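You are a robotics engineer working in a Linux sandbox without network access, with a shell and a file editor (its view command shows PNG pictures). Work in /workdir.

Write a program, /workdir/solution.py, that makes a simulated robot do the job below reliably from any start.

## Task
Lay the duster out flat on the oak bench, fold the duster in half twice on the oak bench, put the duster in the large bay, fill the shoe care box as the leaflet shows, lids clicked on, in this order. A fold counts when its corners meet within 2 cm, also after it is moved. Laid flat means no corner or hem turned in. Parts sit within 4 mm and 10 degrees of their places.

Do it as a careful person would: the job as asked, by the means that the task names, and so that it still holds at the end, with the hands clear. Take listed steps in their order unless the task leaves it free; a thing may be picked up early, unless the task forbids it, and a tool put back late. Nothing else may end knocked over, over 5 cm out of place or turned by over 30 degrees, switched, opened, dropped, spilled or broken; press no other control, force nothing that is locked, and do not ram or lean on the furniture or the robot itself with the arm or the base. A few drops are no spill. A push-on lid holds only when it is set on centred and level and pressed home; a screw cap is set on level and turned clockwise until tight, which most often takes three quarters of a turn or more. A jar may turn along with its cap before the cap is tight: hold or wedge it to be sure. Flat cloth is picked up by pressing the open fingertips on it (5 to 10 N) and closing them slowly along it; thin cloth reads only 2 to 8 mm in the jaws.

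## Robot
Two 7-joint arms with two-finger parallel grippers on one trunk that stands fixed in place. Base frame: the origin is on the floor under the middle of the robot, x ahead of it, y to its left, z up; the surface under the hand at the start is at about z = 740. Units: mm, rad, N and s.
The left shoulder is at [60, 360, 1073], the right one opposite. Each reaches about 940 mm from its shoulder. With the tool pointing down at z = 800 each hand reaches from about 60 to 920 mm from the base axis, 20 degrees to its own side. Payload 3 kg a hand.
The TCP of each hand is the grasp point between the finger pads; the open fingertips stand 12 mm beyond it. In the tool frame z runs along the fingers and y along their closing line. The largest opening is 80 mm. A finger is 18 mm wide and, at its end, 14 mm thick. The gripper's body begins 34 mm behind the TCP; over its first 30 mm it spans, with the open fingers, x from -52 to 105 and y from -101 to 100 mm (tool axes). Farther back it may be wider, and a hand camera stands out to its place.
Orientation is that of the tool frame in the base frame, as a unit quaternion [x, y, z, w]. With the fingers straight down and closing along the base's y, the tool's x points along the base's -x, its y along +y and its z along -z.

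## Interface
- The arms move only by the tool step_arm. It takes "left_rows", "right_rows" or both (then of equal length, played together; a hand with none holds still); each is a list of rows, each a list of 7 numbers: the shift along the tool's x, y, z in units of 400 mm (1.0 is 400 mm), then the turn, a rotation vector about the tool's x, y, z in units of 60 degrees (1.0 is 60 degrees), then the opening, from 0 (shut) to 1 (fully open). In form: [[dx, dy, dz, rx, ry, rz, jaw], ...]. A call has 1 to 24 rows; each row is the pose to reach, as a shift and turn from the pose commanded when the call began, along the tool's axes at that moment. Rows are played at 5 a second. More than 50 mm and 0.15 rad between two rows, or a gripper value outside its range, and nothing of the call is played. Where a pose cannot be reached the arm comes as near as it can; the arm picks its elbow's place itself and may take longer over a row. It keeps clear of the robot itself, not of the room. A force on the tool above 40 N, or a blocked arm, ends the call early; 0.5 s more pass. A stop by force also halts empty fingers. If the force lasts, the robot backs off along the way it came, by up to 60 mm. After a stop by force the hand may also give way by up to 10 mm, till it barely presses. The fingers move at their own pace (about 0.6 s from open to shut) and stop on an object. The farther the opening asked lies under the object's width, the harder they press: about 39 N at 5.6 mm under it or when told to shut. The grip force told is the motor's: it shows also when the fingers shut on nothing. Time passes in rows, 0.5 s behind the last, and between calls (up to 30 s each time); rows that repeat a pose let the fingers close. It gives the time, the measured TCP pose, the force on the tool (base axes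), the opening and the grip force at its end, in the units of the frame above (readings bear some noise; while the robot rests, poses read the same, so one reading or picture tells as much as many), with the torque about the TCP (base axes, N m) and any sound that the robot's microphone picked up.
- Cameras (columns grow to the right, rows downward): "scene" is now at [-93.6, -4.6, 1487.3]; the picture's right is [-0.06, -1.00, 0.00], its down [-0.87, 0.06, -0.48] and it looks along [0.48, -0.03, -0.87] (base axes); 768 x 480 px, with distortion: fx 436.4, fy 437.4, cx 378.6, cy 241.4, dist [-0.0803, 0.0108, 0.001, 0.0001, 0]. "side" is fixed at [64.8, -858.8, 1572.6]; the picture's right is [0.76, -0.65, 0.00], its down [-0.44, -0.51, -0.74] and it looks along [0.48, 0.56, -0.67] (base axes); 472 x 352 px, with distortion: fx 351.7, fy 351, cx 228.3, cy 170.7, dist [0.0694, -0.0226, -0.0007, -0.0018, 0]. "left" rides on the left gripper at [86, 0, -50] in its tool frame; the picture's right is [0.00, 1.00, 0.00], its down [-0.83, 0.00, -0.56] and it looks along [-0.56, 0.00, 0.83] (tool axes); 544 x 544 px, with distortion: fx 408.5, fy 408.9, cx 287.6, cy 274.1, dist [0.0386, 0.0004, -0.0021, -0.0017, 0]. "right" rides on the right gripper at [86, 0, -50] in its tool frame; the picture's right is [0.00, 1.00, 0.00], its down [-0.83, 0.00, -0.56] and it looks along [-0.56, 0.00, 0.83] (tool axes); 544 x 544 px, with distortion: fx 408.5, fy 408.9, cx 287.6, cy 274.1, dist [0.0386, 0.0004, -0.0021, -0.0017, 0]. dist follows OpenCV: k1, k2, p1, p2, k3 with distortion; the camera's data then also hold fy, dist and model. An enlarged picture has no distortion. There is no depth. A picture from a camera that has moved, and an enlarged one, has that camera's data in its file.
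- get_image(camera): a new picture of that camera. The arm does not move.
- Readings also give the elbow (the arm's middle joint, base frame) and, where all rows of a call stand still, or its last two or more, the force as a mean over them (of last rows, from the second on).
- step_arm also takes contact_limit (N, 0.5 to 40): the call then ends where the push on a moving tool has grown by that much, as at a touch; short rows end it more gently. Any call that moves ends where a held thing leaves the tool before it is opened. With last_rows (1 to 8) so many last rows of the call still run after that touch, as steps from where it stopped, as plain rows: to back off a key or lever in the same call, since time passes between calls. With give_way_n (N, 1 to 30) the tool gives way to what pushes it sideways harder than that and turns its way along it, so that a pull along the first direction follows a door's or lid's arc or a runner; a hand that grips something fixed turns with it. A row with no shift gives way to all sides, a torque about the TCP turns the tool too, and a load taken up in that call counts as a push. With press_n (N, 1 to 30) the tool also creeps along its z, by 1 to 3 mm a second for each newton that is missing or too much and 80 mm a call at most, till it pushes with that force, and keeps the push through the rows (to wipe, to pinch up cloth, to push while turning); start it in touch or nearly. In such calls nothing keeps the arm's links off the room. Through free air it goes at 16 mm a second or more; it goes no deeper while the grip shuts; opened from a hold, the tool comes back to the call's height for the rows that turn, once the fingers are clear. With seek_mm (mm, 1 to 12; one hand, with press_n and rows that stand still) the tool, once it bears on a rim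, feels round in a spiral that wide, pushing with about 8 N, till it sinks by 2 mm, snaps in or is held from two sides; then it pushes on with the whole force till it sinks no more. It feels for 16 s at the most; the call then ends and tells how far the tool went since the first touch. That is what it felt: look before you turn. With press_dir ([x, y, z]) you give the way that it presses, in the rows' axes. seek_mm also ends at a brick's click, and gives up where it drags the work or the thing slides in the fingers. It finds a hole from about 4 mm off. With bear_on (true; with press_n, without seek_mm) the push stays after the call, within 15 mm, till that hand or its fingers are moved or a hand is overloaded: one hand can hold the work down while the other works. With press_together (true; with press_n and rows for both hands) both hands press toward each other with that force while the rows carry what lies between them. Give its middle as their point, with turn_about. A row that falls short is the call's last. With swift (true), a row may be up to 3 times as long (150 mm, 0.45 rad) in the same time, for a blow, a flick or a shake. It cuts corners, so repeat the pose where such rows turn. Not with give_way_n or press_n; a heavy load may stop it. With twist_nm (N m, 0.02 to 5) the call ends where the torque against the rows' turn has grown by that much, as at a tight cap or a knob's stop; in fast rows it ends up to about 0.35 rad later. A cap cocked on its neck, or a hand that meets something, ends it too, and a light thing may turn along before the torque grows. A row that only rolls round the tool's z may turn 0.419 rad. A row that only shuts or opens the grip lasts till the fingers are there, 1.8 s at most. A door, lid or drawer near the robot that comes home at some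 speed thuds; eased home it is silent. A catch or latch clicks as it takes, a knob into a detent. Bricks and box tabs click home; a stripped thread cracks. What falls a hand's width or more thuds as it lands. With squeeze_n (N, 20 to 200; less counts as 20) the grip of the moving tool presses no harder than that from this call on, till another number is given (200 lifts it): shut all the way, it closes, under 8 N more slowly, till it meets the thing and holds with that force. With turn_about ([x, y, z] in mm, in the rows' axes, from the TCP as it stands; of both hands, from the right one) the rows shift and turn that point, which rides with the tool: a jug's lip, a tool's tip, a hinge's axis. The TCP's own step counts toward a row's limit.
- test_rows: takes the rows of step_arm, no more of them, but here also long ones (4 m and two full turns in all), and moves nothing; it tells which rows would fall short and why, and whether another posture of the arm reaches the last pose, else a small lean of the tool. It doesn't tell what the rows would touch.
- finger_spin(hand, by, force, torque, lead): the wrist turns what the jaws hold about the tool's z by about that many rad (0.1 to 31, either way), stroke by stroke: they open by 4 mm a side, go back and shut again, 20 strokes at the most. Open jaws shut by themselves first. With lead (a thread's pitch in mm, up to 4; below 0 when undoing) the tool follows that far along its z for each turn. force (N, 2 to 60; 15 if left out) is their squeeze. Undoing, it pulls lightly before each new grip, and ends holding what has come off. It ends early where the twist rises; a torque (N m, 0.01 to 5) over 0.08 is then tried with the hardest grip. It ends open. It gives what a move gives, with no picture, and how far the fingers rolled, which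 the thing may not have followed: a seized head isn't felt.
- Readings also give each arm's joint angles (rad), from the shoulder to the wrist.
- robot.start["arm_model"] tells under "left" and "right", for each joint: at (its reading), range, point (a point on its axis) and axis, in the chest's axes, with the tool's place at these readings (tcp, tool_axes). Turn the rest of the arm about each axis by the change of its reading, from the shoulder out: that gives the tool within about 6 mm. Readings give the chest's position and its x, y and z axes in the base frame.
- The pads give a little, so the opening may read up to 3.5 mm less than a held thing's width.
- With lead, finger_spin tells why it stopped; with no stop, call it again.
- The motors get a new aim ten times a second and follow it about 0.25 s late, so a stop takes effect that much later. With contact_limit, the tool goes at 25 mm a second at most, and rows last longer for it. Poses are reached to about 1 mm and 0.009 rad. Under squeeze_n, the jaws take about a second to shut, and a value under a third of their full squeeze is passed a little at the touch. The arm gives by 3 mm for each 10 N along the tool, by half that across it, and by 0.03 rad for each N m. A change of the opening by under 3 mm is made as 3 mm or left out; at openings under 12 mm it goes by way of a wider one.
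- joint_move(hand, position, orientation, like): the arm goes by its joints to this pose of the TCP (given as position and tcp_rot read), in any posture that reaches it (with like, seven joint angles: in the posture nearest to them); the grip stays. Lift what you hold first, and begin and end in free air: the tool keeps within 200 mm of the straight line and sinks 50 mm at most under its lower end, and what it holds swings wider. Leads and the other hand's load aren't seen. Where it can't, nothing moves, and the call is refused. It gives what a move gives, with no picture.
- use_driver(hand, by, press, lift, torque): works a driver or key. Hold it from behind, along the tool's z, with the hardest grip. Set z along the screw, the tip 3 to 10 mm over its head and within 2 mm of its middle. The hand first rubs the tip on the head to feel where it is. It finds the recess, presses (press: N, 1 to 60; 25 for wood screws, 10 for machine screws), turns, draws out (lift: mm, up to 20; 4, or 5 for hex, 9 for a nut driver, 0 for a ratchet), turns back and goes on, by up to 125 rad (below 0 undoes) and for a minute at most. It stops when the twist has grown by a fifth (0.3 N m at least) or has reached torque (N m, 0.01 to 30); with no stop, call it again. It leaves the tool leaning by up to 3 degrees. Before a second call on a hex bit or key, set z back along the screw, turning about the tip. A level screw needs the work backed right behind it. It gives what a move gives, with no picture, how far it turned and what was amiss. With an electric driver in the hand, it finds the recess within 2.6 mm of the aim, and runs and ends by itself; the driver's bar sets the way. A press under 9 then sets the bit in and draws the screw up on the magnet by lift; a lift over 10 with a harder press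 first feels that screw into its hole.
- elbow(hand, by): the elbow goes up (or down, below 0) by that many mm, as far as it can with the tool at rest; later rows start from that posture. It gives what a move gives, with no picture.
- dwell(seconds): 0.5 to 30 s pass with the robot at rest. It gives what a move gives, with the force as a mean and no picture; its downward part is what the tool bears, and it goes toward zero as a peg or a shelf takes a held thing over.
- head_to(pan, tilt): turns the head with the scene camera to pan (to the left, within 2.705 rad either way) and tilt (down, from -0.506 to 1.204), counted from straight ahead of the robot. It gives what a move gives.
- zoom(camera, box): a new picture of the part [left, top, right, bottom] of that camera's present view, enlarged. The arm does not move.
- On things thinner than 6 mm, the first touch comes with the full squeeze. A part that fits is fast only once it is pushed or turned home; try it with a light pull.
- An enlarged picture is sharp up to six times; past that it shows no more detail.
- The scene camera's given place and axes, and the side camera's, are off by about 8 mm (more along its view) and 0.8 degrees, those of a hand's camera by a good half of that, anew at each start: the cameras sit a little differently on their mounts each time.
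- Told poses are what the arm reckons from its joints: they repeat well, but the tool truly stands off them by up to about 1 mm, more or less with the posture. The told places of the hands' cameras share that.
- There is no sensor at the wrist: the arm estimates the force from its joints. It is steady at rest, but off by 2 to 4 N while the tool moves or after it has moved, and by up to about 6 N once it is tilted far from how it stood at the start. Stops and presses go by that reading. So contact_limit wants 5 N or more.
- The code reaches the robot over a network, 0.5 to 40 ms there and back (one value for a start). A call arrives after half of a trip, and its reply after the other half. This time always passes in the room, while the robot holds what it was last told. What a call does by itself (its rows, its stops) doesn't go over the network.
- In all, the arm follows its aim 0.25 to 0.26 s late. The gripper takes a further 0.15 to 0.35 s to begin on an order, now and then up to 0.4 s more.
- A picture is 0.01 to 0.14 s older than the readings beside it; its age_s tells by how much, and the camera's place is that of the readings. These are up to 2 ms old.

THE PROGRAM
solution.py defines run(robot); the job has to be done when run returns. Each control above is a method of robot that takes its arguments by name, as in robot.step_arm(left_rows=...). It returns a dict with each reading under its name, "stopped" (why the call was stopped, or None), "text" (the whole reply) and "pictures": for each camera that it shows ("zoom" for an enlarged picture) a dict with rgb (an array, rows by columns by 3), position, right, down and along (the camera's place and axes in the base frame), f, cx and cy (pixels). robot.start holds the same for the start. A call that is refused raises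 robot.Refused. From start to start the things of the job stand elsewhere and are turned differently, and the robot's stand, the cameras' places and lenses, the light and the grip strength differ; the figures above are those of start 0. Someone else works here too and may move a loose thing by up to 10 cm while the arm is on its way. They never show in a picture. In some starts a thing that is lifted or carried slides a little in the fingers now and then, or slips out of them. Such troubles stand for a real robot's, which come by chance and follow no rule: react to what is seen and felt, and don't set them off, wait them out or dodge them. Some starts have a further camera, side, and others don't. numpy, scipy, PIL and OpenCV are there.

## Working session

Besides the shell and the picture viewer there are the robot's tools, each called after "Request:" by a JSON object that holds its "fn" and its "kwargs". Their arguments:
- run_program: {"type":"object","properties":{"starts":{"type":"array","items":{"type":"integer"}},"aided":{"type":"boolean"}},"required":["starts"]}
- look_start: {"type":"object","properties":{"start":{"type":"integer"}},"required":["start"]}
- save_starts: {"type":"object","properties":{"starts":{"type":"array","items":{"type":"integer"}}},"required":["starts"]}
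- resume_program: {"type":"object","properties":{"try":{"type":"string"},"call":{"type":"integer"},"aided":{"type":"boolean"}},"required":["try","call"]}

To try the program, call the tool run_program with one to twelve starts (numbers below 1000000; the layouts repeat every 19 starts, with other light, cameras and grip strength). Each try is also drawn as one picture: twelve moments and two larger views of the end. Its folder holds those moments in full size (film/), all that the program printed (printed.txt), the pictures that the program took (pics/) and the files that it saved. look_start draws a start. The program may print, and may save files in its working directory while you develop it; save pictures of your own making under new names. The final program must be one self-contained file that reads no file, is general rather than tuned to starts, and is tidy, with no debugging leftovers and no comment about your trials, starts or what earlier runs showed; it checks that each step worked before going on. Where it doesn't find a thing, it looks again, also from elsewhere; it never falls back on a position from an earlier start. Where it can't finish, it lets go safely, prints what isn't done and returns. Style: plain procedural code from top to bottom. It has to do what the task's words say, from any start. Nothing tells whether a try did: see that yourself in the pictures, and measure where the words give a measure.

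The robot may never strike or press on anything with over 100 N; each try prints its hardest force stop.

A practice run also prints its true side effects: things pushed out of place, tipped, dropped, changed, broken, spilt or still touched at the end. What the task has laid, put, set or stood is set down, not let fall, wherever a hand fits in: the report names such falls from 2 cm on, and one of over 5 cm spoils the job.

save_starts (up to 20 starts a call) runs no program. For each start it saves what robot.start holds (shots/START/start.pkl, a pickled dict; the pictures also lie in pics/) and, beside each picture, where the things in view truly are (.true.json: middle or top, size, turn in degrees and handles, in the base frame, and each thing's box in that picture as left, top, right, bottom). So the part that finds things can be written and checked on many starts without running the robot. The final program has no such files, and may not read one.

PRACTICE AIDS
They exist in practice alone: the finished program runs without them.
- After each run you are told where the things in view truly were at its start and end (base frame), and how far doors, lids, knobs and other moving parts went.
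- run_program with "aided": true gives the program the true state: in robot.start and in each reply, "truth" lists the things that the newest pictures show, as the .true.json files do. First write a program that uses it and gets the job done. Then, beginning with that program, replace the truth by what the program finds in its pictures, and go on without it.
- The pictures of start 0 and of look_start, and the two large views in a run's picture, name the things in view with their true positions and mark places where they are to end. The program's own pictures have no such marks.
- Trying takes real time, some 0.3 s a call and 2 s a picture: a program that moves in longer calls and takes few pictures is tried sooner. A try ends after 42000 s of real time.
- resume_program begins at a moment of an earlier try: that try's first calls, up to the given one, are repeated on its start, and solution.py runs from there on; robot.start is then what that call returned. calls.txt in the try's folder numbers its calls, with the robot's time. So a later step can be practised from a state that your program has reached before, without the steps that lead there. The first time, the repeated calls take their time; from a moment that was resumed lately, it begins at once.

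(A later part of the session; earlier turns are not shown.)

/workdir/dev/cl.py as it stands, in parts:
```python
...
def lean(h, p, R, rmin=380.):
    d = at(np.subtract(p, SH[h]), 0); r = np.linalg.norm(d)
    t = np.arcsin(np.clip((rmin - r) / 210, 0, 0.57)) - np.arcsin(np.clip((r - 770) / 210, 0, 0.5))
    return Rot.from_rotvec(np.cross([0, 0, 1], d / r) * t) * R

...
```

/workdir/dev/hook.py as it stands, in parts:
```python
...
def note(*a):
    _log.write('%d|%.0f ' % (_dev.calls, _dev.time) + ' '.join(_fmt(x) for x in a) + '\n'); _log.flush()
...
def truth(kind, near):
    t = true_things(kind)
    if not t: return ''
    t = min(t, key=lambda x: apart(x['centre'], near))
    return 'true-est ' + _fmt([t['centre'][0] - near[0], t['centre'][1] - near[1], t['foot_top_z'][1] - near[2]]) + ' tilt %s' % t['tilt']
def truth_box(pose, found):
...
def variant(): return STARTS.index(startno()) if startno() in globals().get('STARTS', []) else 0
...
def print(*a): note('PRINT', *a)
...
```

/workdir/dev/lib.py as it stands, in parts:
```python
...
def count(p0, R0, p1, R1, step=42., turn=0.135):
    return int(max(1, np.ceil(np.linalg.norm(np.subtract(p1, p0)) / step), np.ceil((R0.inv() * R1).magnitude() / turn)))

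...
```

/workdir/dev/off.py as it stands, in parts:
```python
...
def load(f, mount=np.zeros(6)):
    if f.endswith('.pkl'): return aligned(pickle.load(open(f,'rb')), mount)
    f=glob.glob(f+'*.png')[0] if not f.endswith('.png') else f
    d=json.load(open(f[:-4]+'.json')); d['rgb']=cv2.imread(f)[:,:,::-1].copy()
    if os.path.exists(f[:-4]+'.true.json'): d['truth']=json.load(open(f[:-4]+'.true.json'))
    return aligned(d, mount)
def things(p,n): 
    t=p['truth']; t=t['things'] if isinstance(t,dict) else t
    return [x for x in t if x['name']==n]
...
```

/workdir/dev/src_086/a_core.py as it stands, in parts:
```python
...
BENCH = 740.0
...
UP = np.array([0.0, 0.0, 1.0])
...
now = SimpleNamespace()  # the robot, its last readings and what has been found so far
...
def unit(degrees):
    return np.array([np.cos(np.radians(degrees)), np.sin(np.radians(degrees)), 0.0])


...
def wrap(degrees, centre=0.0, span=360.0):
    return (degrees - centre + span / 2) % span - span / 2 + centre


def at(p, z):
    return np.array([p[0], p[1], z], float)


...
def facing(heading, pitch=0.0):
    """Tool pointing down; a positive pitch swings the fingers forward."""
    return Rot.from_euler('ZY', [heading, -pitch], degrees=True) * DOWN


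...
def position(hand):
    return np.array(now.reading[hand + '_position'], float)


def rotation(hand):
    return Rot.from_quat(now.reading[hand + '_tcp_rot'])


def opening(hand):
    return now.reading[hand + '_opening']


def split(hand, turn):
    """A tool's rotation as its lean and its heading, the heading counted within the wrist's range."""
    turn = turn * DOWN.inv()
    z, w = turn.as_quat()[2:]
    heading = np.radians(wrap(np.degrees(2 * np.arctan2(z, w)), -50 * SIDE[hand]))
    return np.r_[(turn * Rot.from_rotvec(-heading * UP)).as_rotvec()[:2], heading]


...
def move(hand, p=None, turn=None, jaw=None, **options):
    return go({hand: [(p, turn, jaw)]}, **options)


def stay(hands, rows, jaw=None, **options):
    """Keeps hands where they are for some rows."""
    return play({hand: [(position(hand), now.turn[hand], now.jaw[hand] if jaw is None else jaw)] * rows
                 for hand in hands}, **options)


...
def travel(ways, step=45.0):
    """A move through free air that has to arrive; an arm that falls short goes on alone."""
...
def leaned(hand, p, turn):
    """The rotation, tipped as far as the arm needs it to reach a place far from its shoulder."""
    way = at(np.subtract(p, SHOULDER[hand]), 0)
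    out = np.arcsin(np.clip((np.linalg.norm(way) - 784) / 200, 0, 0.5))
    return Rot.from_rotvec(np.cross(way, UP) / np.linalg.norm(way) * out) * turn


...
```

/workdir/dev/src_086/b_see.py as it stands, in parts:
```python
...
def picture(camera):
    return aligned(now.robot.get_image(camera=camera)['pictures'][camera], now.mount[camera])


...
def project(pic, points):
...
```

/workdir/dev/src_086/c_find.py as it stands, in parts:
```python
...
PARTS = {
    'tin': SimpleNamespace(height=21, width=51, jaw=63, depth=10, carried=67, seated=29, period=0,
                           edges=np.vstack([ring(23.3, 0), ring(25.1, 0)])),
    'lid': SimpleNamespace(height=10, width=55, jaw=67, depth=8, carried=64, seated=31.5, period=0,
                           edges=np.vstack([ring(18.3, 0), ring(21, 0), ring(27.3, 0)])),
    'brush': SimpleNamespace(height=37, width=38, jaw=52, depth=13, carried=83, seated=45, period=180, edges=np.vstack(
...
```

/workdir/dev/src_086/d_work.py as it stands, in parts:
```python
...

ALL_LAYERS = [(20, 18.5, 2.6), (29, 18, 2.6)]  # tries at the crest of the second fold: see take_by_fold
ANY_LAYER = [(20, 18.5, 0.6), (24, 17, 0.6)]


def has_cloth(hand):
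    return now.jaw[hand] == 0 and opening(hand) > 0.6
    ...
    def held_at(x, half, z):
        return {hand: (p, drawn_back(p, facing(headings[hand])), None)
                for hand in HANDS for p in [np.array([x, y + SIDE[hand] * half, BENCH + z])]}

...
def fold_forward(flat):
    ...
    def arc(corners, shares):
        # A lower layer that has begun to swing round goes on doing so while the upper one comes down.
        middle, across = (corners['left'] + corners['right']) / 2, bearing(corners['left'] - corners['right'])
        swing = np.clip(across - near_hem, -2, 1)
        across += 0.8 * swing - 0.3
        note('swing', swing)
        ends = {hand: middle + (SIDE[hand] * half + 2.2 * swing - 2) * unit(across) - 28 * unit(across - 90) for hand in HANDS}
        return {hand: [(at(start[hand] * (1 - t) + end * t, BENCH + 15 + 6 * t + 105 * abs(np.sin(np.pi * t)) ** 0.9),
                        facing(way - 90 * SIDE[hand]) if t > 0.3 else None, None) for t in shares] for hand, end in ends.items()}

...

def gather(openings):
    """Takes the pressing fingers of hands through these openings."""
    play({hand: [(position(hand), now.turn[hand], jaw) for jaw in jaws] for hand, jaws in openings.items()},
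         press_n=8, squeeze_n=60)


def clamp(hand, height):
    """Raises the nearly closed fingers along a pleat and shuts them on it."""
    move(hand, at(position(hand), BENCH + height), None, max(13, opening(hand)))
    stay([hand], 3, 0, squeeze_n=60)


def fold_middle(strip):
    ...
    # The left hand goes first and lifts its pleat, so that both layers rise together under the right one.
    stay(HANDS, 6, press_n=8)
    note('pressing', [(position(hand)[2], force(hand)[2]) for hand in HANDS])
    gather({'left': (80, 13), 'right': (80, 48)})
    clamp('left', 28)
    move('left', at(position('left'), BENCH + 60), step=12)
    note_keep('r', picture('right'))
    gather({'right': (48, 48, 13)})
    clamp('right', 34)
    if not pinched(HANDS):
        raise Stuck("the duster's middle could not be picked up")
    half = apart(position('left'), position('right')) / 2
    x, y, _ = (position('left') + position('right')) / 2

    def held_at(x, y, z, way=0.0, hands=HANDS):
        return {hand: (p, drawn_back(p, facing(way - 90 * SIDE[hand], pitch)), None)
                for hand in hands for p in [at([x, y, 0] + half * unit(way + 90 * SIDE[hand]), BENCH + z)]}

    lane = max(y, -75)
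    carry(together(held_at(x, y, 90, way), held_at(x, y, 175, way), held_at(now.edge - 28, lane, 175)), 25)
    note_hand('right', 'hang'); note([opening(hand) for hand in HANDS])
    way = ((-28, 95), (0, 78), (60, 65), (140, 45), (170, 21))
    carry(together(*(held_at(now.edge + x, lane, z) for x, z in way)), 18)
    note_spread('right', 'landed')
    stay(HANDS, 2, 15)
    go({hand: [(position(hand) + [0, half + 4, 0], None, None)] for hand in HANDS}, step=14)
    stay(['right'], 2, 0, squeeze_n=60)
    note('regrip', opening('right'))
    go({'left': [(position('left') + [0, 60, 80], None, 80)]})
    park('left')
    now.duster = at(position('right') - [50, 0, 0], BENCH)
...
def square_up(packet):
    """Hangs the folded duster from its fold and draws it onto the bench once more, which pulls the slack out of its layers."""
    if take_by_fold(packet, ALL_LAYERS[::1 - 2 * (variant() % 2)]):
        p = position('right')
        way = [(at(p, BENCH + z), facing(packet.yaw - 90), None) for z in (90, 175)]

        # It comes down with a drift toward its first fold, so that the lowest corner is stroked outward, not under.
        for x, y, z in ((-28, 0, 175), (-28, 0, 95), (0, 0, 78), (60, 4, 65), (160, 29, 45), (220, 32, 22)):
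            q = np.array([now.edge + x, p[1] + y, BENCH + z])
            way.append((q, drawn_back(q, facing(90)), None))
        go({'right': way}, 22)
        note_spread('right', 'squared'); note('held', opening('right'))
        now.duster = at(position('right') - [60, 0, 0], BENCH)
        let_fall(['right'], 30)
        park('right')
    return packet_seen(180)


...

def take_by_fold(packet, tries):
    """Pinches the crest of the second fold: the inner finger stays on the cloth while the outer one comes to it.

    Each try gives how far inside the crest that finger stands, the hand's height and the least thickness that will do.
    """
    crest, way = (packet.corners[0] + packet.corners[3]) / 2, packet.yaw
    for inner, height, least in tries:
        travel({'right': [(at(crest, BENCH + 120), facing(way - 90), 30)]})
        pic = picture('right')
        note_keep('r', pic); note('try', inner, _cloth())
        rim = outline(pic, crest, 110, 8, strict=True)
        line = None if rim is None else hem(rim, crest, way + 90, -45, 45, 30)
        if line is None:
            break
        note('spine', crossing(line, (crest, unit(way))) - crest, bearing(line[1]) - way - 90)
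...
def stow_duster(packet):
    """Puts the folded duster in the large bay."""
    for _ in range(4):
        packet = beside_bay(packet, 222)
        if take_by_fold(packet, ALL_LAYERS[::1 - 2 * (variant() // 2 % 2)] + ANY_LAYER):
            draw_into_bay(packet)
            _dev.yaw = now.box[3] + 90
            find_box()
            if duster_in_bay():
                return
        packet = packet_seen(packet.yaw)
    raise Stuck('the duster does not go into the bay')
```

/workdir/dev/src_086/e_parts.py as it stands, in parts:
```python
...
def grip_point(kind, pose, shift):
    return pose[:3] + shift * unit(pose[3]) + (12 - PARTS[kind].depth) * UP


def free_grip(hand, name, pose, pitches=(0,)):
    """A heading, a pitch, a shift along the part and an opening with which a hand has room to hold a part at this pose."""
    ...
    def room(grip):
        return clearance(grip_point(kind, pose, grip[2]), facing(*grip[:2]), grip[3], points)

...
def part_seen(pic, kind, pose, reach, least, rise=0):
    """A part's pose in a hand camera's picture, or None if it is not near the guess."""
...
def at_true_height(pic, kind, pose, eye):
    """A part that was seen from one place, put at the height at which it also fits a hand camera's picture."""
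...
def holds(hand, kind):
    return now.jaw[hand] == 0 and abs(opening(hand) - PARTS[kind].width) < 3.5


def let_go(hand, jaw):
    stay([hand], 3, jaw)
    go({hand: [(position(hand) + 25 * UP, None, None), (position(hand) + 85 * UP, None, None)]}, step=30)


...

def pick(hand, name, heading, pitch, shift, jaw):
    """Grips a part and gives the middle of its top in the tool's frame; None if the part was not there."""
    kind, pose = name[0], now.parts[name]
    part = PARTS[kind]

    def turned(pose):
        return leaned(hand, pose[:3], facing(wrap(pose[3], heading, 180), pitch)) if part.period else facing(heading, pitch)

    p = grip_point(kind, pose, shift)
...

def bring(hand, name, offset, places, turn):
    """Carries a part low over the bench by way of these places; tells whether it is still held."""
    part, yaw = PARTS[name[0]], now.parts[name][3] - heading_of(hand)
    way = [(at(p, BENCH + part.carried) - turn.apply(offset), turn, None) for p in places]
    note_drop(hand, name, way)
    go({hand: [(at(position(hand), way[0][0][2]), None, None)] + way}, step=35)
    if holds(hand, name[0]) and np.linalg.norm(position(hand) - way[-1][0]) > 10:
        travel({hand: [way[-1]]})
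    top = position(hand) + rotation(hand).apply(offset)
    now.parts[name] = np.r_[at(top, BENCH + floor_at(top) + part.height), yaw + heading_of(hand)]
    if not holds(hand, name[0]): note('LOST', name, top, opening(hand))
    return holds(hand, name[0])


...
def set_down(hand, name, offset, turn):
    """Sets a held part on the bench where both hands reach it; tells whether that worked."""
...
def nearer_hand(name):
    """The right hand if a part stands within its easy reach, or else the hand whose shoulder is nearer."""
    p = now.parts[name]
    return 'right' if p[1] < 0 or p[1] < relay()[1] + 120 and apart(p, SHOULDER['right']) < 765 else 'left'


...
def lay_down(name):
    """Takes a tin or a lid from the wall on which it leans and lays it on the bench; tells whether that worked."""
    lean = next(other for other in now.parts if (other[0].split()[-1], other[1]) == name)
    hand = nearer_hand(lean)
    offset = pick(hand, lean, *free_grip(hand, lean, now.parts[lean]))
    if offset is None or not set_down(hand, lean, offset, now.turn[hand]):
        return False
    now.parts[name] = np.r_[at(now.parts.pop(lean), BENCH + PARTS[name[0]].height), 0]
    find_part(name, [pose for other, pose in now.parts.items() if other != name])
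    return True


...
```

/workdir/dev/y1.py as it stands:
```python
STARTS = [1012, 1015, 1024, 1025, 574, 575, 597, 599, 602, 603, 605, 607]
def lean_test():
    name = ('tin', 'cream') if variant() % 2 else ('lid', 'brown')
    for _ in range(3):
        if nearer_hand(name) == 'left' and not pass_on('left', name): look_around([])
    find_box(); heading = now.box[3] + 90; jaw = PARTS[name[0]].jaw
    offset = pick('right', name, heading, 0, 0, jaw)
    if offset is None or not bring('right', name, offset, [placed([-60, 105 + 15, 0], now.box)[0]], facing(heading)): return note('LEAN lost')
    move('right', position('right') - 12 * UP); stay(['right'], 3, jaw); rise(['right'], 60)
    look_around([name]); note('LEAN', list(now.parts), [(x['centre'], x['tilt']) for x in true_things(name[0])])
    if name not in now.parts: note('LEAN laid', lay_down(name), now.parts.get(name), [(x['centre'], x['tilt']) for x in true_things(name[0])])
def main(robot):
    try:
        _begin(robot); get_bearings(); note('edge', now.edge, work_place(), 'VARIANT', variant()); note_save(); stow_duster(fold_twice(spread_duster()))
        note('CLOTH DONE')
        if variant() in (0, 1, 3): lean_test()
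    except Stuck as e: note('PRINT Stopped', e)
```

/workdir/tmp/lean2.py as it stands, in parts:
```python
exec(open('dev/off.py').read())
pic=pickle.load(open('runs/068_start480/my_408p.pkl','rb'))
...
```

View /workdir/tmp/m.png

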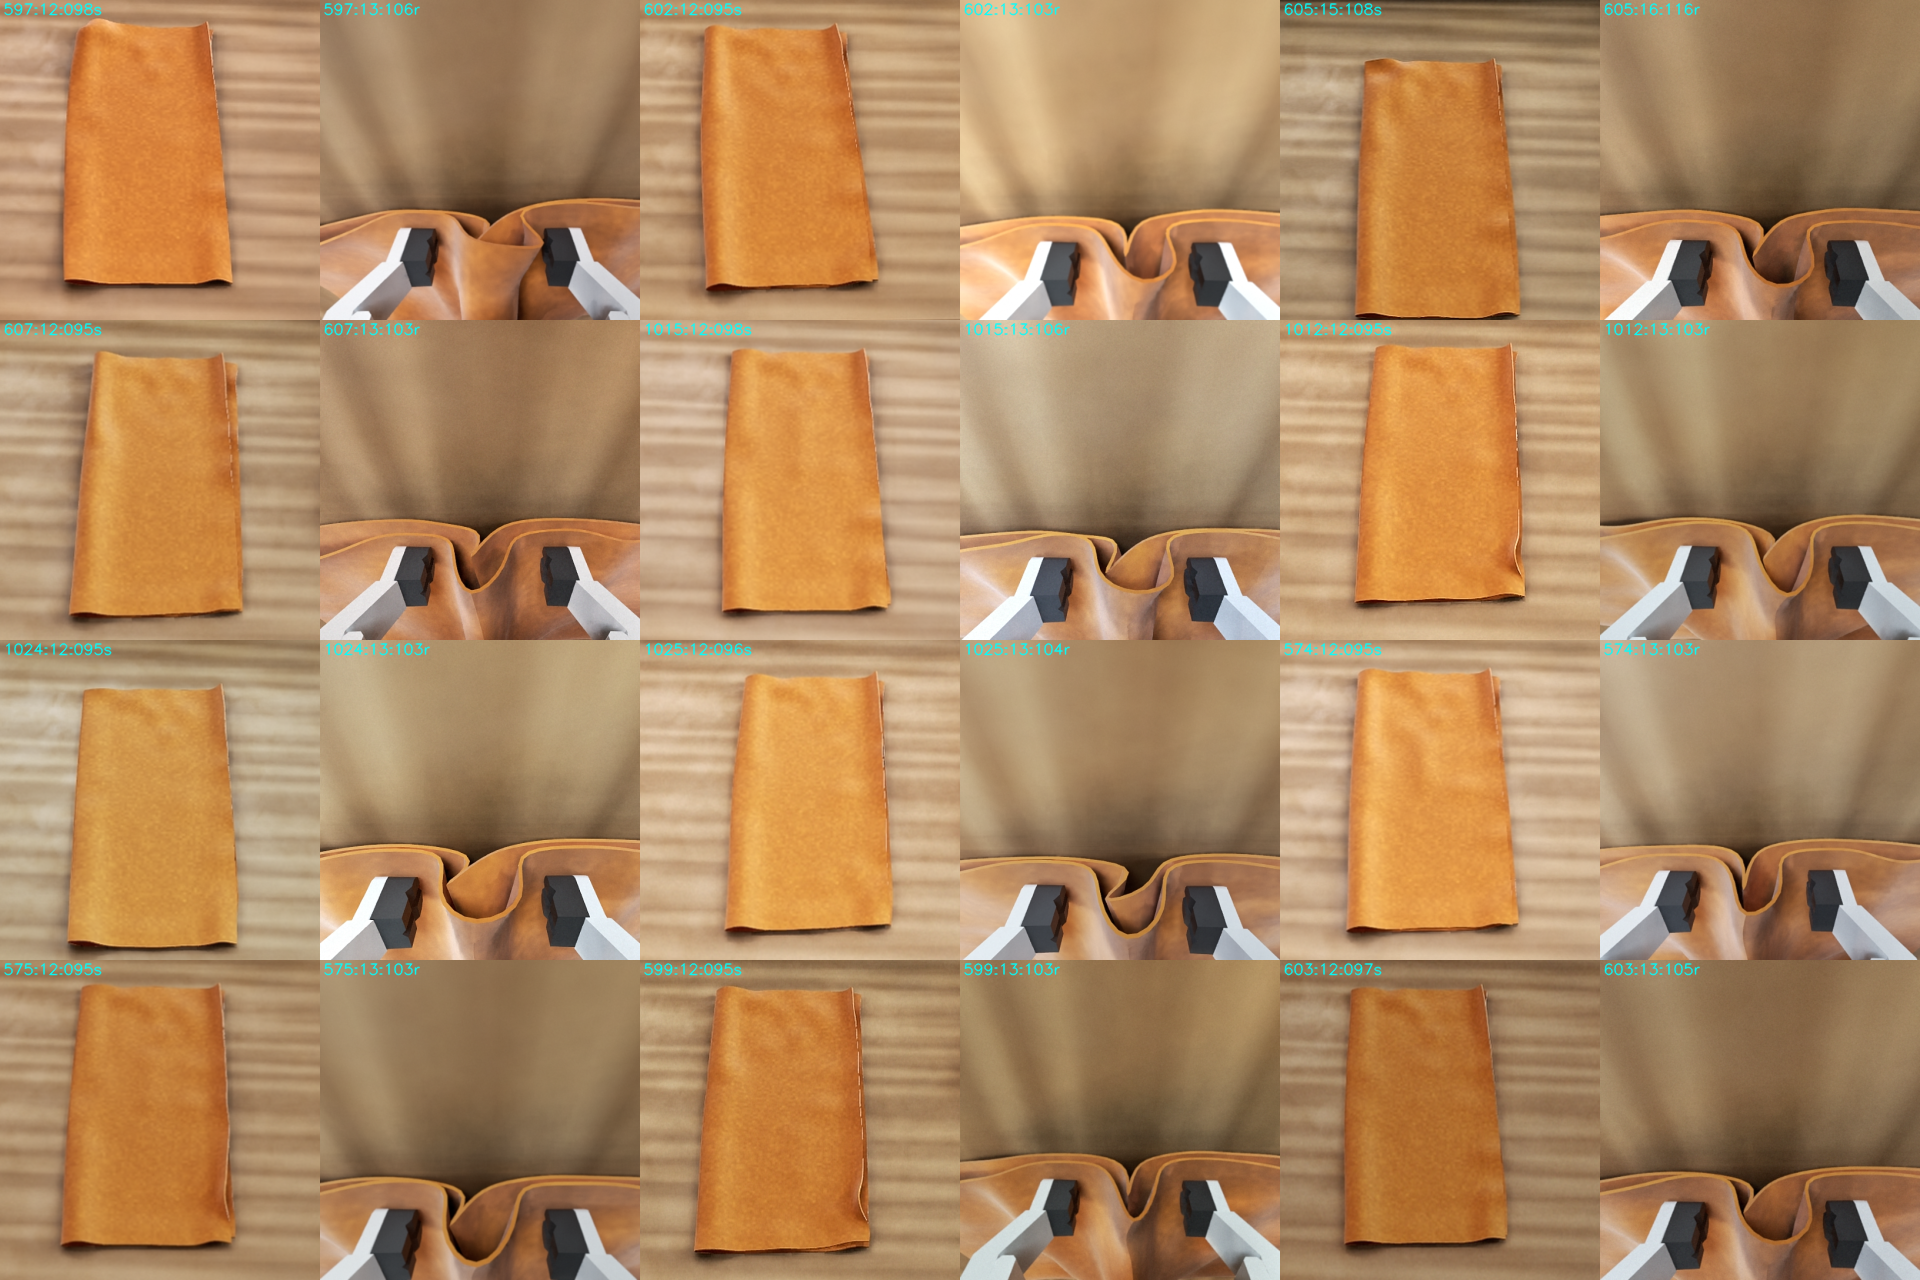

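```bash
cd /workdir; for d in runs/08[346]_start*; do s=${d##*start}; echo -n "${d:5:3}_$s/$((s%19)) $(grep -h ' edge ' $d/log.txt | head -1 | cut -d' ' -f3); "; done; echo; python3 - <<'EOF'
import pickle,glob
for s in (1012,1015):
    p=pickle.load(open(sorted(glob.glob(f'runs/086_start{s}/my_*s.pkl'))[0],'rb'))
    print([ {k:v for k,v in x.items() if k in('name','top','size','centre')} for x in p['truth'] if 'bench' in x['name']])
EOF
grep -h "miss\|TEXT" runs/086_start*/log.txt | cut -d' ' -f2- | sed 's/[0-9.-]\+/#/g' | cut -c1-130 | sort | uniq -c | sort -rn | head -12; python3 dev/pics.py 380 6 086_1015:18,19,20 086_575:18,19,20 086_603:18,19,20 086_1012:18,19,20
```

```text
083_551/0 246.0; 083_552/1 348.0; 083_553/2 346.0; 083_554/3 348.0; 083_555/4 298.0; 083_556/5 298.0; 083_557/6 246.0; 083_558/7 248.0; 083_560/9 296.0; 083_562/11 248.0; 083_563/12 248.0; 083_566/15 398.0; 084_570/0 248.0; 084_571/1 348.0; 084_572/2 348.0; 084_573/3 346.0; 084_574/4 298.0; 084_575/5 298.0; 084_576/6 248.0; 084_577/7 248.0; 084_579/9 298.0; 084_581/11 248.0; 084_582/12 250.0; 084_585/15 398.0; 086_1012/5 298.0; 086_1015/8 248.0; 086_1024/17 298.0; 086_1025/18 298.0; 086_574/4 296.0; 086_575/5 298.0; 086_597/8 248.0; 086_599/10 298.0; 086_602/13 296.0; 086_603/14 250.0; 086_605/16 250.0; 086_607/18 298.0; 
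[{'name': 'oak bench', 'top': [695.0, 38.0, 740.0], 'size': [1190.0, 790.0]}]
[{'name': 'oak bench', 'top': [645.0, -62.0, 740.0], 'size': [1190.0, 790.0]}]
      4   miss right [#,#,#] #
      3   TEXT stopped in row # (right hand): the held thing left the tool; the commanded pose is now the measured one
      2   miss left [#,#,#] #
      2   TEXT stopped in row # (left hand): the force on the tool passed its limit at # N (the readings are from after the stop); the com
      1   TEXT stopped in row # (right hand): the force on the tool passed its limit at # N (the readings are from after the stop); the co
```

View /workdir/tmp/m.png

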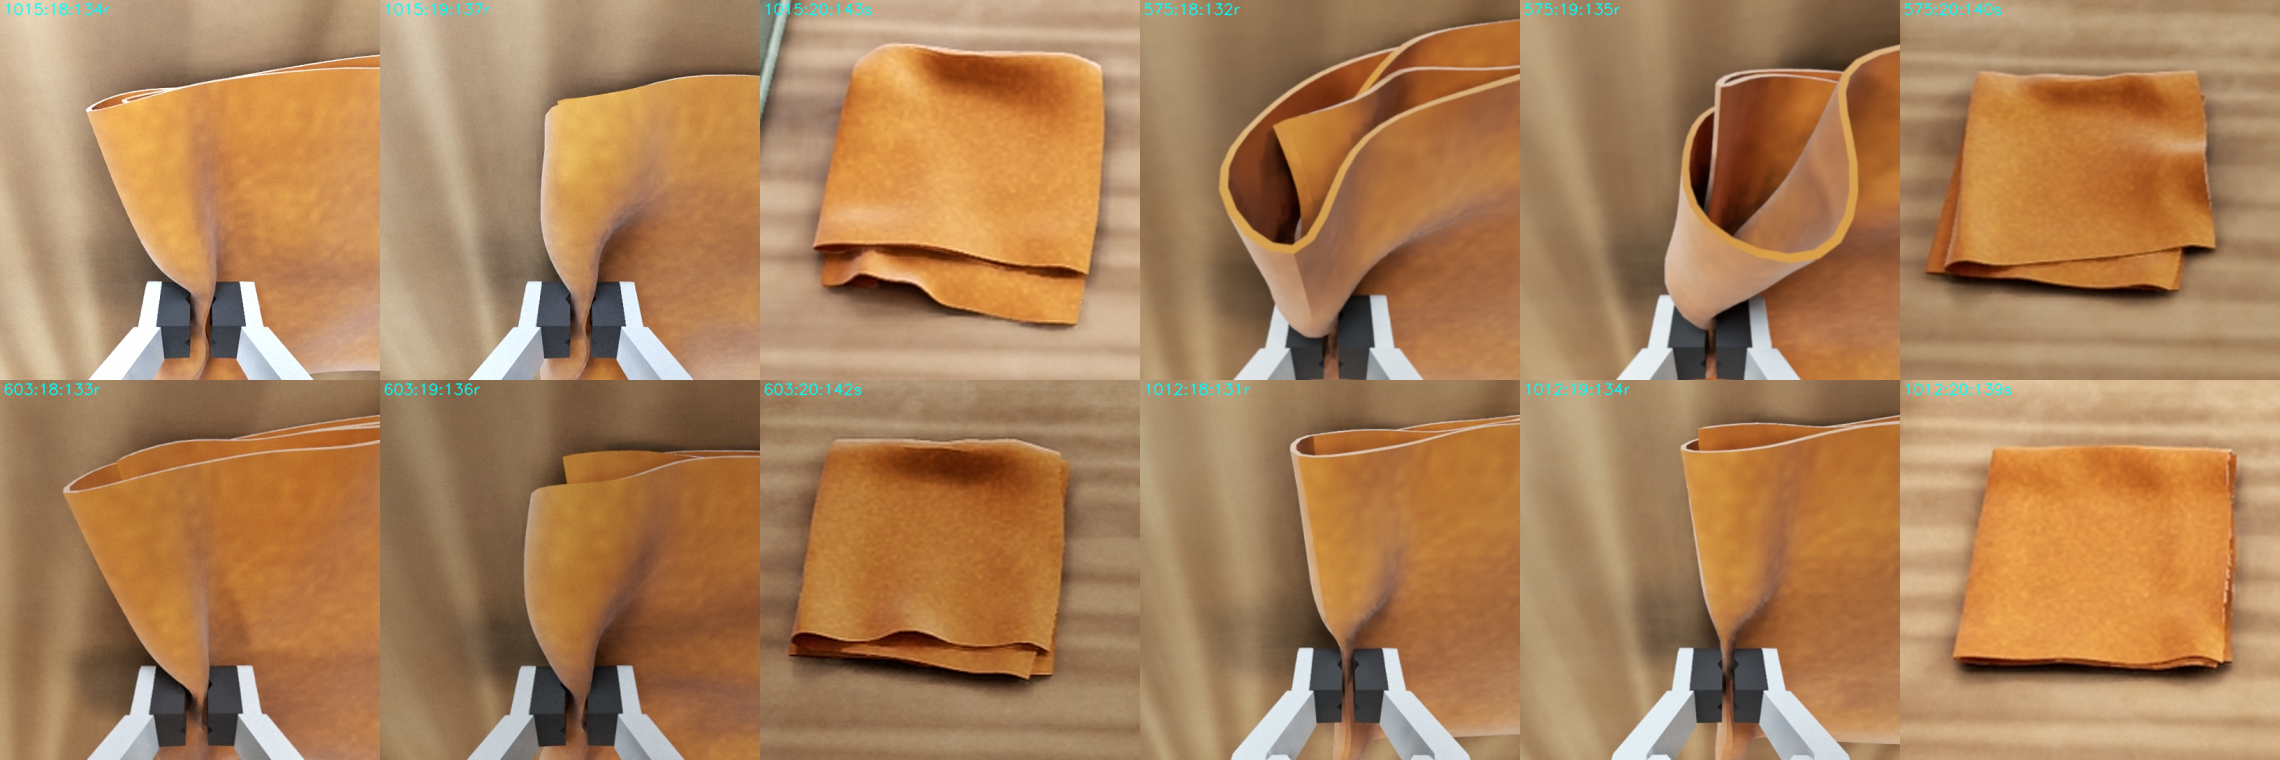

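```bash
cd /workdir; cat > tmp/flare.py <<'EOF'
exec(open('dev/off.py').read())
ims=[]
for d in ['086_start%d'%s for s in (597,602,605,607,1015,1012,1024,574,599)]+['084_start574','083_start556','083_start555']:
    L=open(f'runs/{d}/log.txt').read().split('\n')
    c=int([l for l in L if ' hang [' in l][0].split('|')[0]); edge=float([l for l in L if ' edge ' in l][0].split()[2])+2
    p=pickle.load(open(f'runs/{d}/my_{c:03d}r.pkl','rb'))
    im=p['rgb'][:,:,::-1].copy(); t=things(p,'duster')[0]
    y0=p['at'][1]+90
    for dx,col in ((0,(0,0,255)),(20,(0,255,255)),(-28,(255,255,0))):
        pts=np.array([[edge+dx,y,790] for y in np.arange(y0-20,y0+131,25)])
        for k,(u,v) in enumerate(project(p,pts)): cv2.circle(im,(int(u),int(v)),6 if k==6 else 3,col,-1)
    cv2.putText(im,d+' '+str(edge),(3,18),0,0.6,(255,255,0),1); ims.append(im[100:,:420])
    print(d, {k:v for k,v in t.items() if k in('corners','foot_top_z','size')})
cv2.imwrite('tmp/m.png',np.vstack([np.hstack(ims[i:i+4]) for i in (0,4,8)]))
EOF
python3 tmp/flare.py | cut -c1-260
```

```text
086_start597 {'corners': [[190.0, -92.0, 830.0], [228.0, -90.0, 927.0], [240.0, 42.0, 819.0], [183.0, 41.0, 793.0]]}
086_start602 {'corners': [[244.0, -96.0, 877.0], [272.0, -103.0, 922.0], [287.0, 45.0, 800.0], [203.0, 30.0, 800.0]]}
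086_start605 {'corners': [[179.0, 36.0, 788.0], [195.0, -98.0, 819.0], [245.0, -91.0, 792.0], [235.0, 37.0, 783.0]]}
086_start607 {'corners': [[223.0, 103.0, 787.0], [229.0, -35.0, 802.0], [273.0, -31.0, 919.0], [286.0, 108.0, 788.0]]}
086_start1015 {'corners': [[169.0, 45.0, 795.0], [186.0, -94.0, 827.0], [227.0, -93.0, 924.0], [219.0, 47.0, 914.0]]}
086_start1012 {'corners': [[230.0, -40.0, 802.0], [280.0, -40.0, 802.0], [272.0, 110.0, 918.0], [245.0, 106.0, 853.0]]}
086_start1024 {'corners': [[253.0, 90.0, 890.0], [246.0, -55.0, 811.0], [283.0, -50.0, 792.0], [276.0, 86.0, 926.0]]}
086_start574 {'corners': [[219.0, 70.0, 782.0], [229.0, -68.0, 798.0], [274.0, -57.0, 923.0], [268.0, 82.0, 918.0]]}
086_start599 {'corners': [[222.0, 95.0, 784.0], [237.0, -40.0, 803.0], [286.0, -22.0, 796.0], [273.0, 109.0, 919.0]]}
084_start574 {'corners': [[213.0, 69.0, 795.0], [250.0, -59.0, 835.0], [283.0, -44.0, 924.0], [265.0, 84.0, 893.0]]}
083_start556 {'corners': [[230.0, 77.0, 791.0], [257.0, -25.0, 811.0], [310.0, -7.0, 815.0], [271.0, 113.0, 914.0]]}
083_start555 {'corners': [[229.0, 99.0, 792.0], [250.0, -39.0, 814.0], [278.0, -35.0, 926.0], [271.0, 105.0, 891.0]]}
```

View /workdir/tmp/m.png

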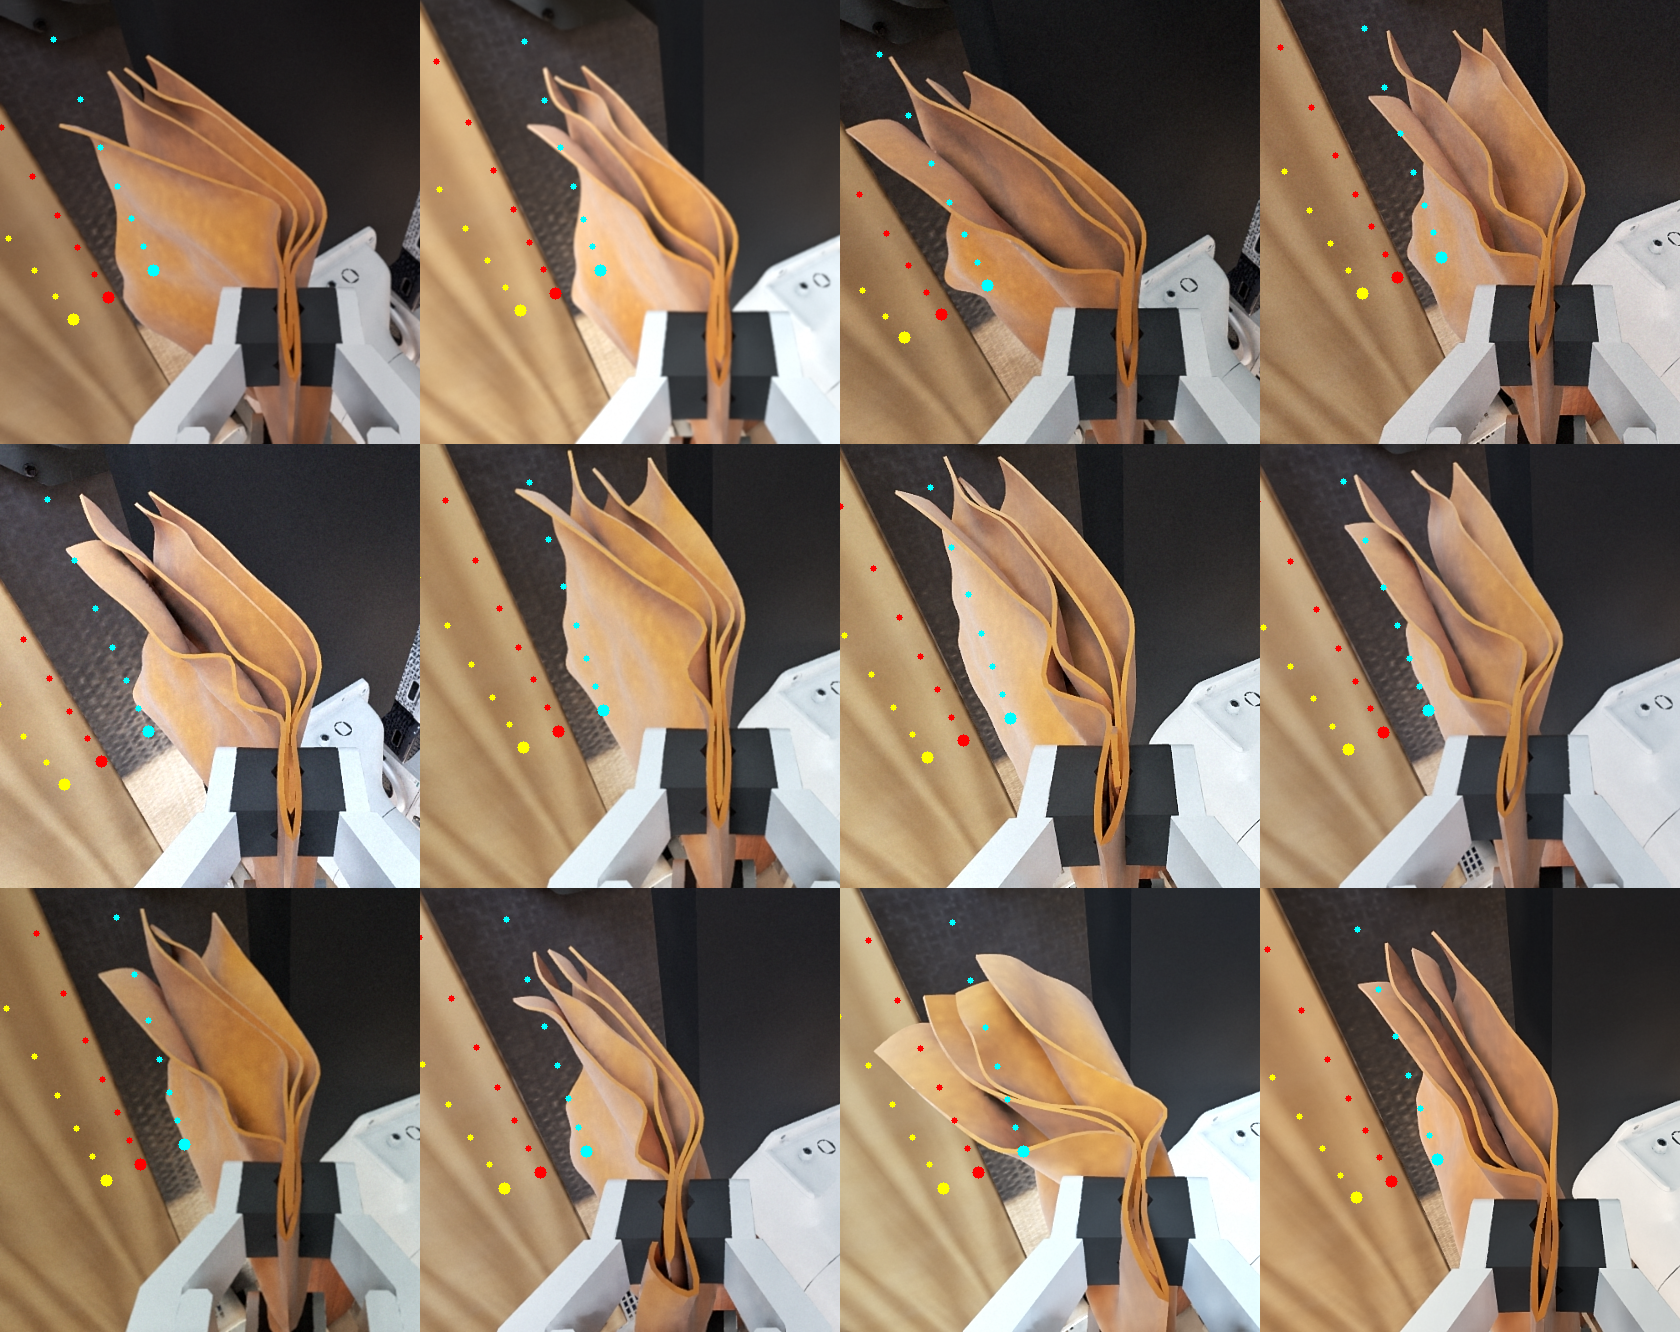

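```bash
cd /workdir; grep -B2 -A2 "left the tool\|passed its limit\| miss " runs/086_start*/log.txt | sed 's/runs.086_start//;s/log.txt//' | cut -c1-170
```

```text
1015/-61|90 corner right [283.3,-167.3,742.0] true-est [c2[-1,-3,5]]
1015/-64|94 pinched [[left,[297.3,111.5,753.6],2.2],[right,[295.7,-152.3,754.8],2.0]]
1015/:65|94   TEXT stopped in row 1 (left hand): the force on the tool passed its limit at 40 N (the readings are from after the stop); the commanded pose is now the meas
1015/-66|95 swing -0.45
1015/-68|98 corner left [561.7,121.3,742.0] true-est [c0[3,-3,-1]]
--
1024/-109|168 [3.8,4.6]
1024/-111|172 @landed SPREAD 10/9[[-6,1,-1],[2,1,2],[3,4,2]] z742
1024/:113|176   miss right [-0.30,-1.3,-6.5] 0.00
1024/-114|182 regrip 6.8
1024/-117|190 untwisted left [-0.02,-0.27,-0.01,2.3,0.00,1.1,-0.04]
--
1025/-96|140 M true-est 1.6
1025/-99|146 pressing [[755.6,7.3],[756.1,8.0]]
1025/:105|154   TEXT stopped in row 3 (right hand): the held thing left the tool; the commanded pose is now the measured one
1025/-107|157 pinched [[left,[478.9,89.4,799.7],4.0],[right,[480.3,-12.3,773.3],4.8]]
1025/-110|162 hang [T[1,-14,46],3[10,-28,47],2[27,-24,50],B[41,-26,60]]
--
1025/-126|192 spine [-7.4,-2.6,0.00] -362.9
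1025/-128|194 on crest 757.5 2.0
1025/:129|201   TEXT stopped in row 6 (right hand): the held thing left the tool; the commanded pose is now the measured one
1025/-130|202 pinched [[right,[469.3,78.5,758.2],11.1]]
1025/-132|203 crest [T[82,-110,1],3[91,-112,3],2[91,-105,5],B[87,-106,6]]
--
574/-109|155 [4.0,4.8]
574/-111|159 @landed SPREAD 12/11[[-8,2,-1],[2,-2,4],[2,-1,1]] z742
574/:113|163   miss right [-2.8,1.2,-6.0] 0.01
574/-114|169 regrip 7.2
574/-117|177 untwisted left [-0.08,-0.27,0.04,2.3,0.01,1.1,-0.05]
--
575/-95|136 M true-est 2.0
575/-98|144 pressing [[755.1,7.9],[756.1,4.4]]
575/:105|152   miss right [-2.4,-1.6,-5.3] 0.01
575/-106|154 pinched [[left,[476.7,90.3,799.8],3.8],[right,[476.3,-12.7,768.8],4.4]]
575/-109|159 hang [T[-7,-16,51],3[1,-25,49],2[19,-22,52],B[35,-28,58]]
--
597/-61|88 corner right [286.8,-183.0,742.0] true-est [c2[2,-2,6]]
597/-64|92 pinched [[left,[294.1,95.9,754.2],2.3],[right,[298.9,-168.5,754.8],2.0]]
597/:65|93   TEXT stopped in row 1 (left hand): the force on the tool passed its limit at 40 N (the readings are from after the stop); the commanded pose is now the measu
597/-66|94 swing 1.0
597/-68|97 corner left [557.8,122.0,742.0] true-est [c0[0,-4,1]]
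--
597/-76|104 pin right 755.2 6.4
597/-82|112 pin left 755.4 7.8
597/:85|119   miss left [-0.30,2.4,-6.5] 0.00
597/-88|119 FOLD1 L[-7,2,11] R[2,-4,1][742,741] [[146,295,153,296],15,1]
597/-91|127 slide from 753.9 6.9 -90.6
--
599/-95|138 M true-est 1.2
599/-98|145 pressing [[755.2,13.3],[756.2,6.2]]
599/:105|154   miss right [-1.2,-2.0,-5.9] 0.01
599/-106|156 pinched [[left,[480.0,90.4,800.3],4.0],[right,[480.1,-14.4,768.6],4.7]]
599/-109|162 hang [T[-16,-8,56],3[7,-29,53],2[9,-23,56],B[33,-26,63]]
--
603/-97|139 M true-est 1.9
603/-100|145 pressing [[755.4,12.9],[756.4,8.2]]
603/:107|154   TEXT stopped in row 1 (right hand): the held thing left the tool; the commanded pose is now the measured one
603/-109|161 pinched [[left,[431.7,26.8,800.2],4.3],[right,[433.1,-76.8,770.5],4.8]]
603/-112|166 hang [T[13,-19,53],3[32,-24,49],2[36,-15,49],B[50,-21,61]]
--
605/-60|90 corner left [288.3,100.1,742.0] true-est [c1[1,-1,-1]]
605/-61|90 corner right [291.8,-190.7,742.0] true-est [c2[2,-3,5]]
605/:64|93   TEXT stopped in row 4 (right hand): the force on the tool passed its limit at 40 N (the readings are from after the stop); the commanded pose is now the meas
605/-64|93 pinched [[left,[300.8,84.4,754.1],0.00],[right,[303.6,-175.5,754.7],1.7]]
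605/-69|98 OPEN 0.97 [[579,108,741],[287,98,741],[302,-190,751],[581,-178,741]] [[293,295,289,293],12,2]
--
607/-110|164 [3.8,4.6]
607/-112|169 @landed SPREAD 19/19[[-11,12,0],[-6,-6,3],[-1,-1,1]] z741
607/:114|173   miss left [-1.5,0.85,-6.1] 0.01
607/-115|176 regrip 4.6
607/-118|186 untwisted left [-0.03,-0.27,-0.01,2.3,-0.01,1.1,-0.04]
```

```bash
cd /workdir; python3 - <<'EOF'
s=open('src/d_work.py').read()
def rep(a,b):
    global s
    assert s.count(a)==1,(a,s.count(a)); s=s.replace(a,b)
rep('''ALL_LAYERS = [(20, 18.5, 2.6), (29, 18, 2.6)]  # tries at the crest of the second fold: see take_by_fold
ANY_LAYER = [(20, 18.5, 0.6), (24, 17, 0.6)]


''','')
rep("- 28 * unit(across - 90)","- 26 * unit(across - 90)")
rep("clamp('right', 34)","clamp('right', 31)")
rep('''def gather(openings):''','''def before_edge():
    """How far ahead a hand stands whose cloth is to hang clear of the bench, as far as the trunk leaves it room."""
    return max(now.edge - 42, 220)


def gather(openings):''')
rep("held_at(now.edge - 28, lane, 175)), 25)","held_at(before_edge(), lane, 175)), 25)")
rep('''    way = ((-28, 95), (0, 78), (60, 65), (140, 45), (170, 21))
''','''    way = ((before_edge() - now.edge, 95), (0, 78), (60, 65), (140, 45), (170, 21))
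''')
rep("if take_by_fold(packet, ALL_LAYERS[::1 - 2 * (variant() % 2)]):\n        p = position('right')\n",
    "if take_by_fold(packet, [(20, 18.5)], least=2.6):\n        p, back = position('right'), before_edge() - now.edge\n")
rep("((-28, 0, 175), (-28, 0, 95), (0, 0, 78)","((back, 0, 175), (back, 0, 95), (0, 0, 78)")
rep('''def take_by_fold(packet, tries):''','''def take_by_fold(packet, tries, least=0.6):''')
rep('''    Each try gives how far inside the crest that finger stands, the hand's height and the least thickness that will do.
''','''    Each try gives how far inside the crest that finger stands, and the hand's height. The outer layer alone reads 2 mm.
''')
rep("for inner, height, least in tries:","for inner, height in tries:")
rep("if take_by_fold(packet, ALL_LAYERS[::1 - 2 * (variant() // 2 % 2)] + ANY_LAYER):","if take_by_fold(packet, [(20, 18.5), (20, 17.5), (24, 17)]):")
open('src/d_work.py','w').write(s)

s=open('src/e_parts.py').read()
old=s[s.index("def pick(hand"):s.index("def bring(")]
new='''def grasp(hand, kind, pose, p, jaw):
    """Lowers the open fingers to p and shuts them; gives the middle of the part's top in the tool's frame, or None."""
    move(hand, p, contact_limit=9)
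    if position(hand)[2] < p[2] + PARTS[kind].depth / 3:
        stay([hand], 3, 0, squeeze_n=60)
    else:
        now.bumps += list(position(hand) + rotation(hand).apply([[0, side * (jaw / 2 + 7), 12] for side in (1, -1)]))
    note('gripped', opening(hand), position(hand) - p)
    if holds(hand, kind):
        now.bumps = []
        return rotation(hand).inv().apply(pose[:3] - position(hand))
    let_go(hand, jaw)
    return None


def hover(hand, p, turn, jaw):
    travel({hand: [(at(position(hand), max(position(hand)[2], BENCH + 170)), None, None), (at(p, BENCH + 200), turn, jaw)]})
    travel({hand: [(p + 85 * UP, None, None)]})


def pick(hand, name, heading, pitch, shift, jaw):
    """Finds a part with a hand's camera and grasps it; gives None if it was not there."""
    kind, pose = name[0], now.parts[name]
    part = PARTS[kind]

    def turned(pose):
        return leaned(hand, pose[:3], facing(wrap(pose[3], heading, 180), pitch)) if part.period else facing(heading, pitch)

    hover(hand, grip_point(kind, pose, shift), turned(pose), jaw)
    pic = picture(hand)
    if name in now.seen_from:
        pose = at_true_height(pic, kind, pose, now.seen_from.pop(name))
    pose = part_seen(pic, kind, pose, 10, 0.38)
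    if pose is None:
        return None
    now.parts[name], p = pose, grip_point(kind, pose, shift)
    if move(hand, p + (part.depth + 6) * UP, turned(pose), step=25) and part_seen(picture(hand), kind, pose, 4, 0.22) is not None:
        return grasp(hand, kind, pose, p, jaw)
    let_go(hand, jaw)
    return None


'''
s=s.replace(old,new)
old=s[s.index("    hand = nearer_hand(lean)\n"):s.index("    if offset is None or not set_down(hand, lean")]
new='''    hand, pose = nearer_hand(lean), now.parts[lean]
    heading, _, _, jaw = free_grip(hand, lean, pose)
    p = grip_point(lean[0], pose, 0)
    hover(hand, p, leaned(hand, p, facing(heading)), jaw)
    move(hand, p + 35 * UP)
    offset = grasp(hand, lean[0], pose, p, jaw)
'''
s=s.replace(old,new)
open('src/e_parts.py','w').write(s)
EOF
grep -n "def lay_down" -A18 src/e_parts.py; grep -n "variant" src/*.py | cut -c1-120
dev/build.sh dev/y1.py; LEANSTUB=1 N=5 python3 dev/stub.py 049_start133 1012 2>&1 | cut -c1-200; cat src/d_outline.py | sed -n '/def folded_as/,$p'
```

```text
199:def lay_down(name):
200-    """Takes a tin or a lid from the wall on which it leans and lays it on the bench; tells whether that worked."""
201-    lean = next(other for other in now.parts if (other[0].split()[-1], other[1]) == name)
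202-    hand, pose = nearer_hand(lean), now.parts[lean]
203-    heading, _, _, jaw = free_grip(hand, lean, pose)
204-    p = grip_point(lean[0], pose, 0)
205-    hover(hand, p, leaned(hand, p, facing(heading)), jaw)
206-    move(hand, p + 35 * UP)
207-    offset = grasp(hand, lean[0], pose, p, jaw)
208-    if offset is None or not set_down(hand, lean, offset, now.turn[hand]):
209-        return False
210-    now.parts[name] = np.r_[at(now.parts.pop(lean), BENCH + PARTS[name[0]].height), 0]
211-    find_part(name, [pose for other, pose in now.parts.items() if other != name])
212-    return True
213-
214-
215-def lowered(p):
216-    """Lowers the right hand to p as far as it goes freely, and gives the height that is left."""
217-    move('right', at(p, position('right')[2]))
src/f_run.py:24:        note('edge', now.edge, now.leaflet, work_place(), 'VARIANT', variant()); note_save()
built
1012 ok 225.1 174
163|208 grip right [48 lid,brown] [84.3,0,0,71] 5.0 [84.3,0,0,61] 5.0
168|214 gripped 2.5 [0.00,0.00,0.00]
171|220 set down [0.00,0.00,-1.5] [0.00,0.00,0.00] 2.5
174|225 LEAN laid True [541.0,-5.0,750.0,0.00] [[[561.0,316.0,750.0],0],[[555.0,241.0,750.0],0],[[567.0,390.0,750.0],0]]
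174|225 END real 15.0

def folded_as(length, width, z, yaw=0.0):
    """The duster's four sides if it lies on the bench as a rectangle of about this size and height; else None."""
    look_at_bench()
    pic, rim = look_at_duster(z)
    for rim in (rim, outline(pic, now.duster, 240, z, strict=True)):
        shape = None if rim is None else sheet(rim, yaw)
        note_sheet(shape)
        if shape and np.abs(shape.sides - [length, width] * 2).max() < 3 + 4 * z and shape.stray < 9 + 2 * z:
            return shape
    return None


def duster_in_bay():
    """Whether the duster shows as a small square within the bay's walls."""
    bay = placed(BAY, now.box)[0]
    for pic in views(bay, 240):
        rim = outline(pic, bay, 220, 16, strict=True, beside_box=False)
        note_keep('s', pic)
        if rim is not None:
            rim = from_box(rim) - BAY
            note('bay', _cloth(), rim.min(0)[:2], rim.max(0)[:2])
            if (np.abs(rim[:, :2]) < [102, 108]).all() and np.ptp(rim[:, :2], axis=0).min() > 115:
                return True
    return False
```

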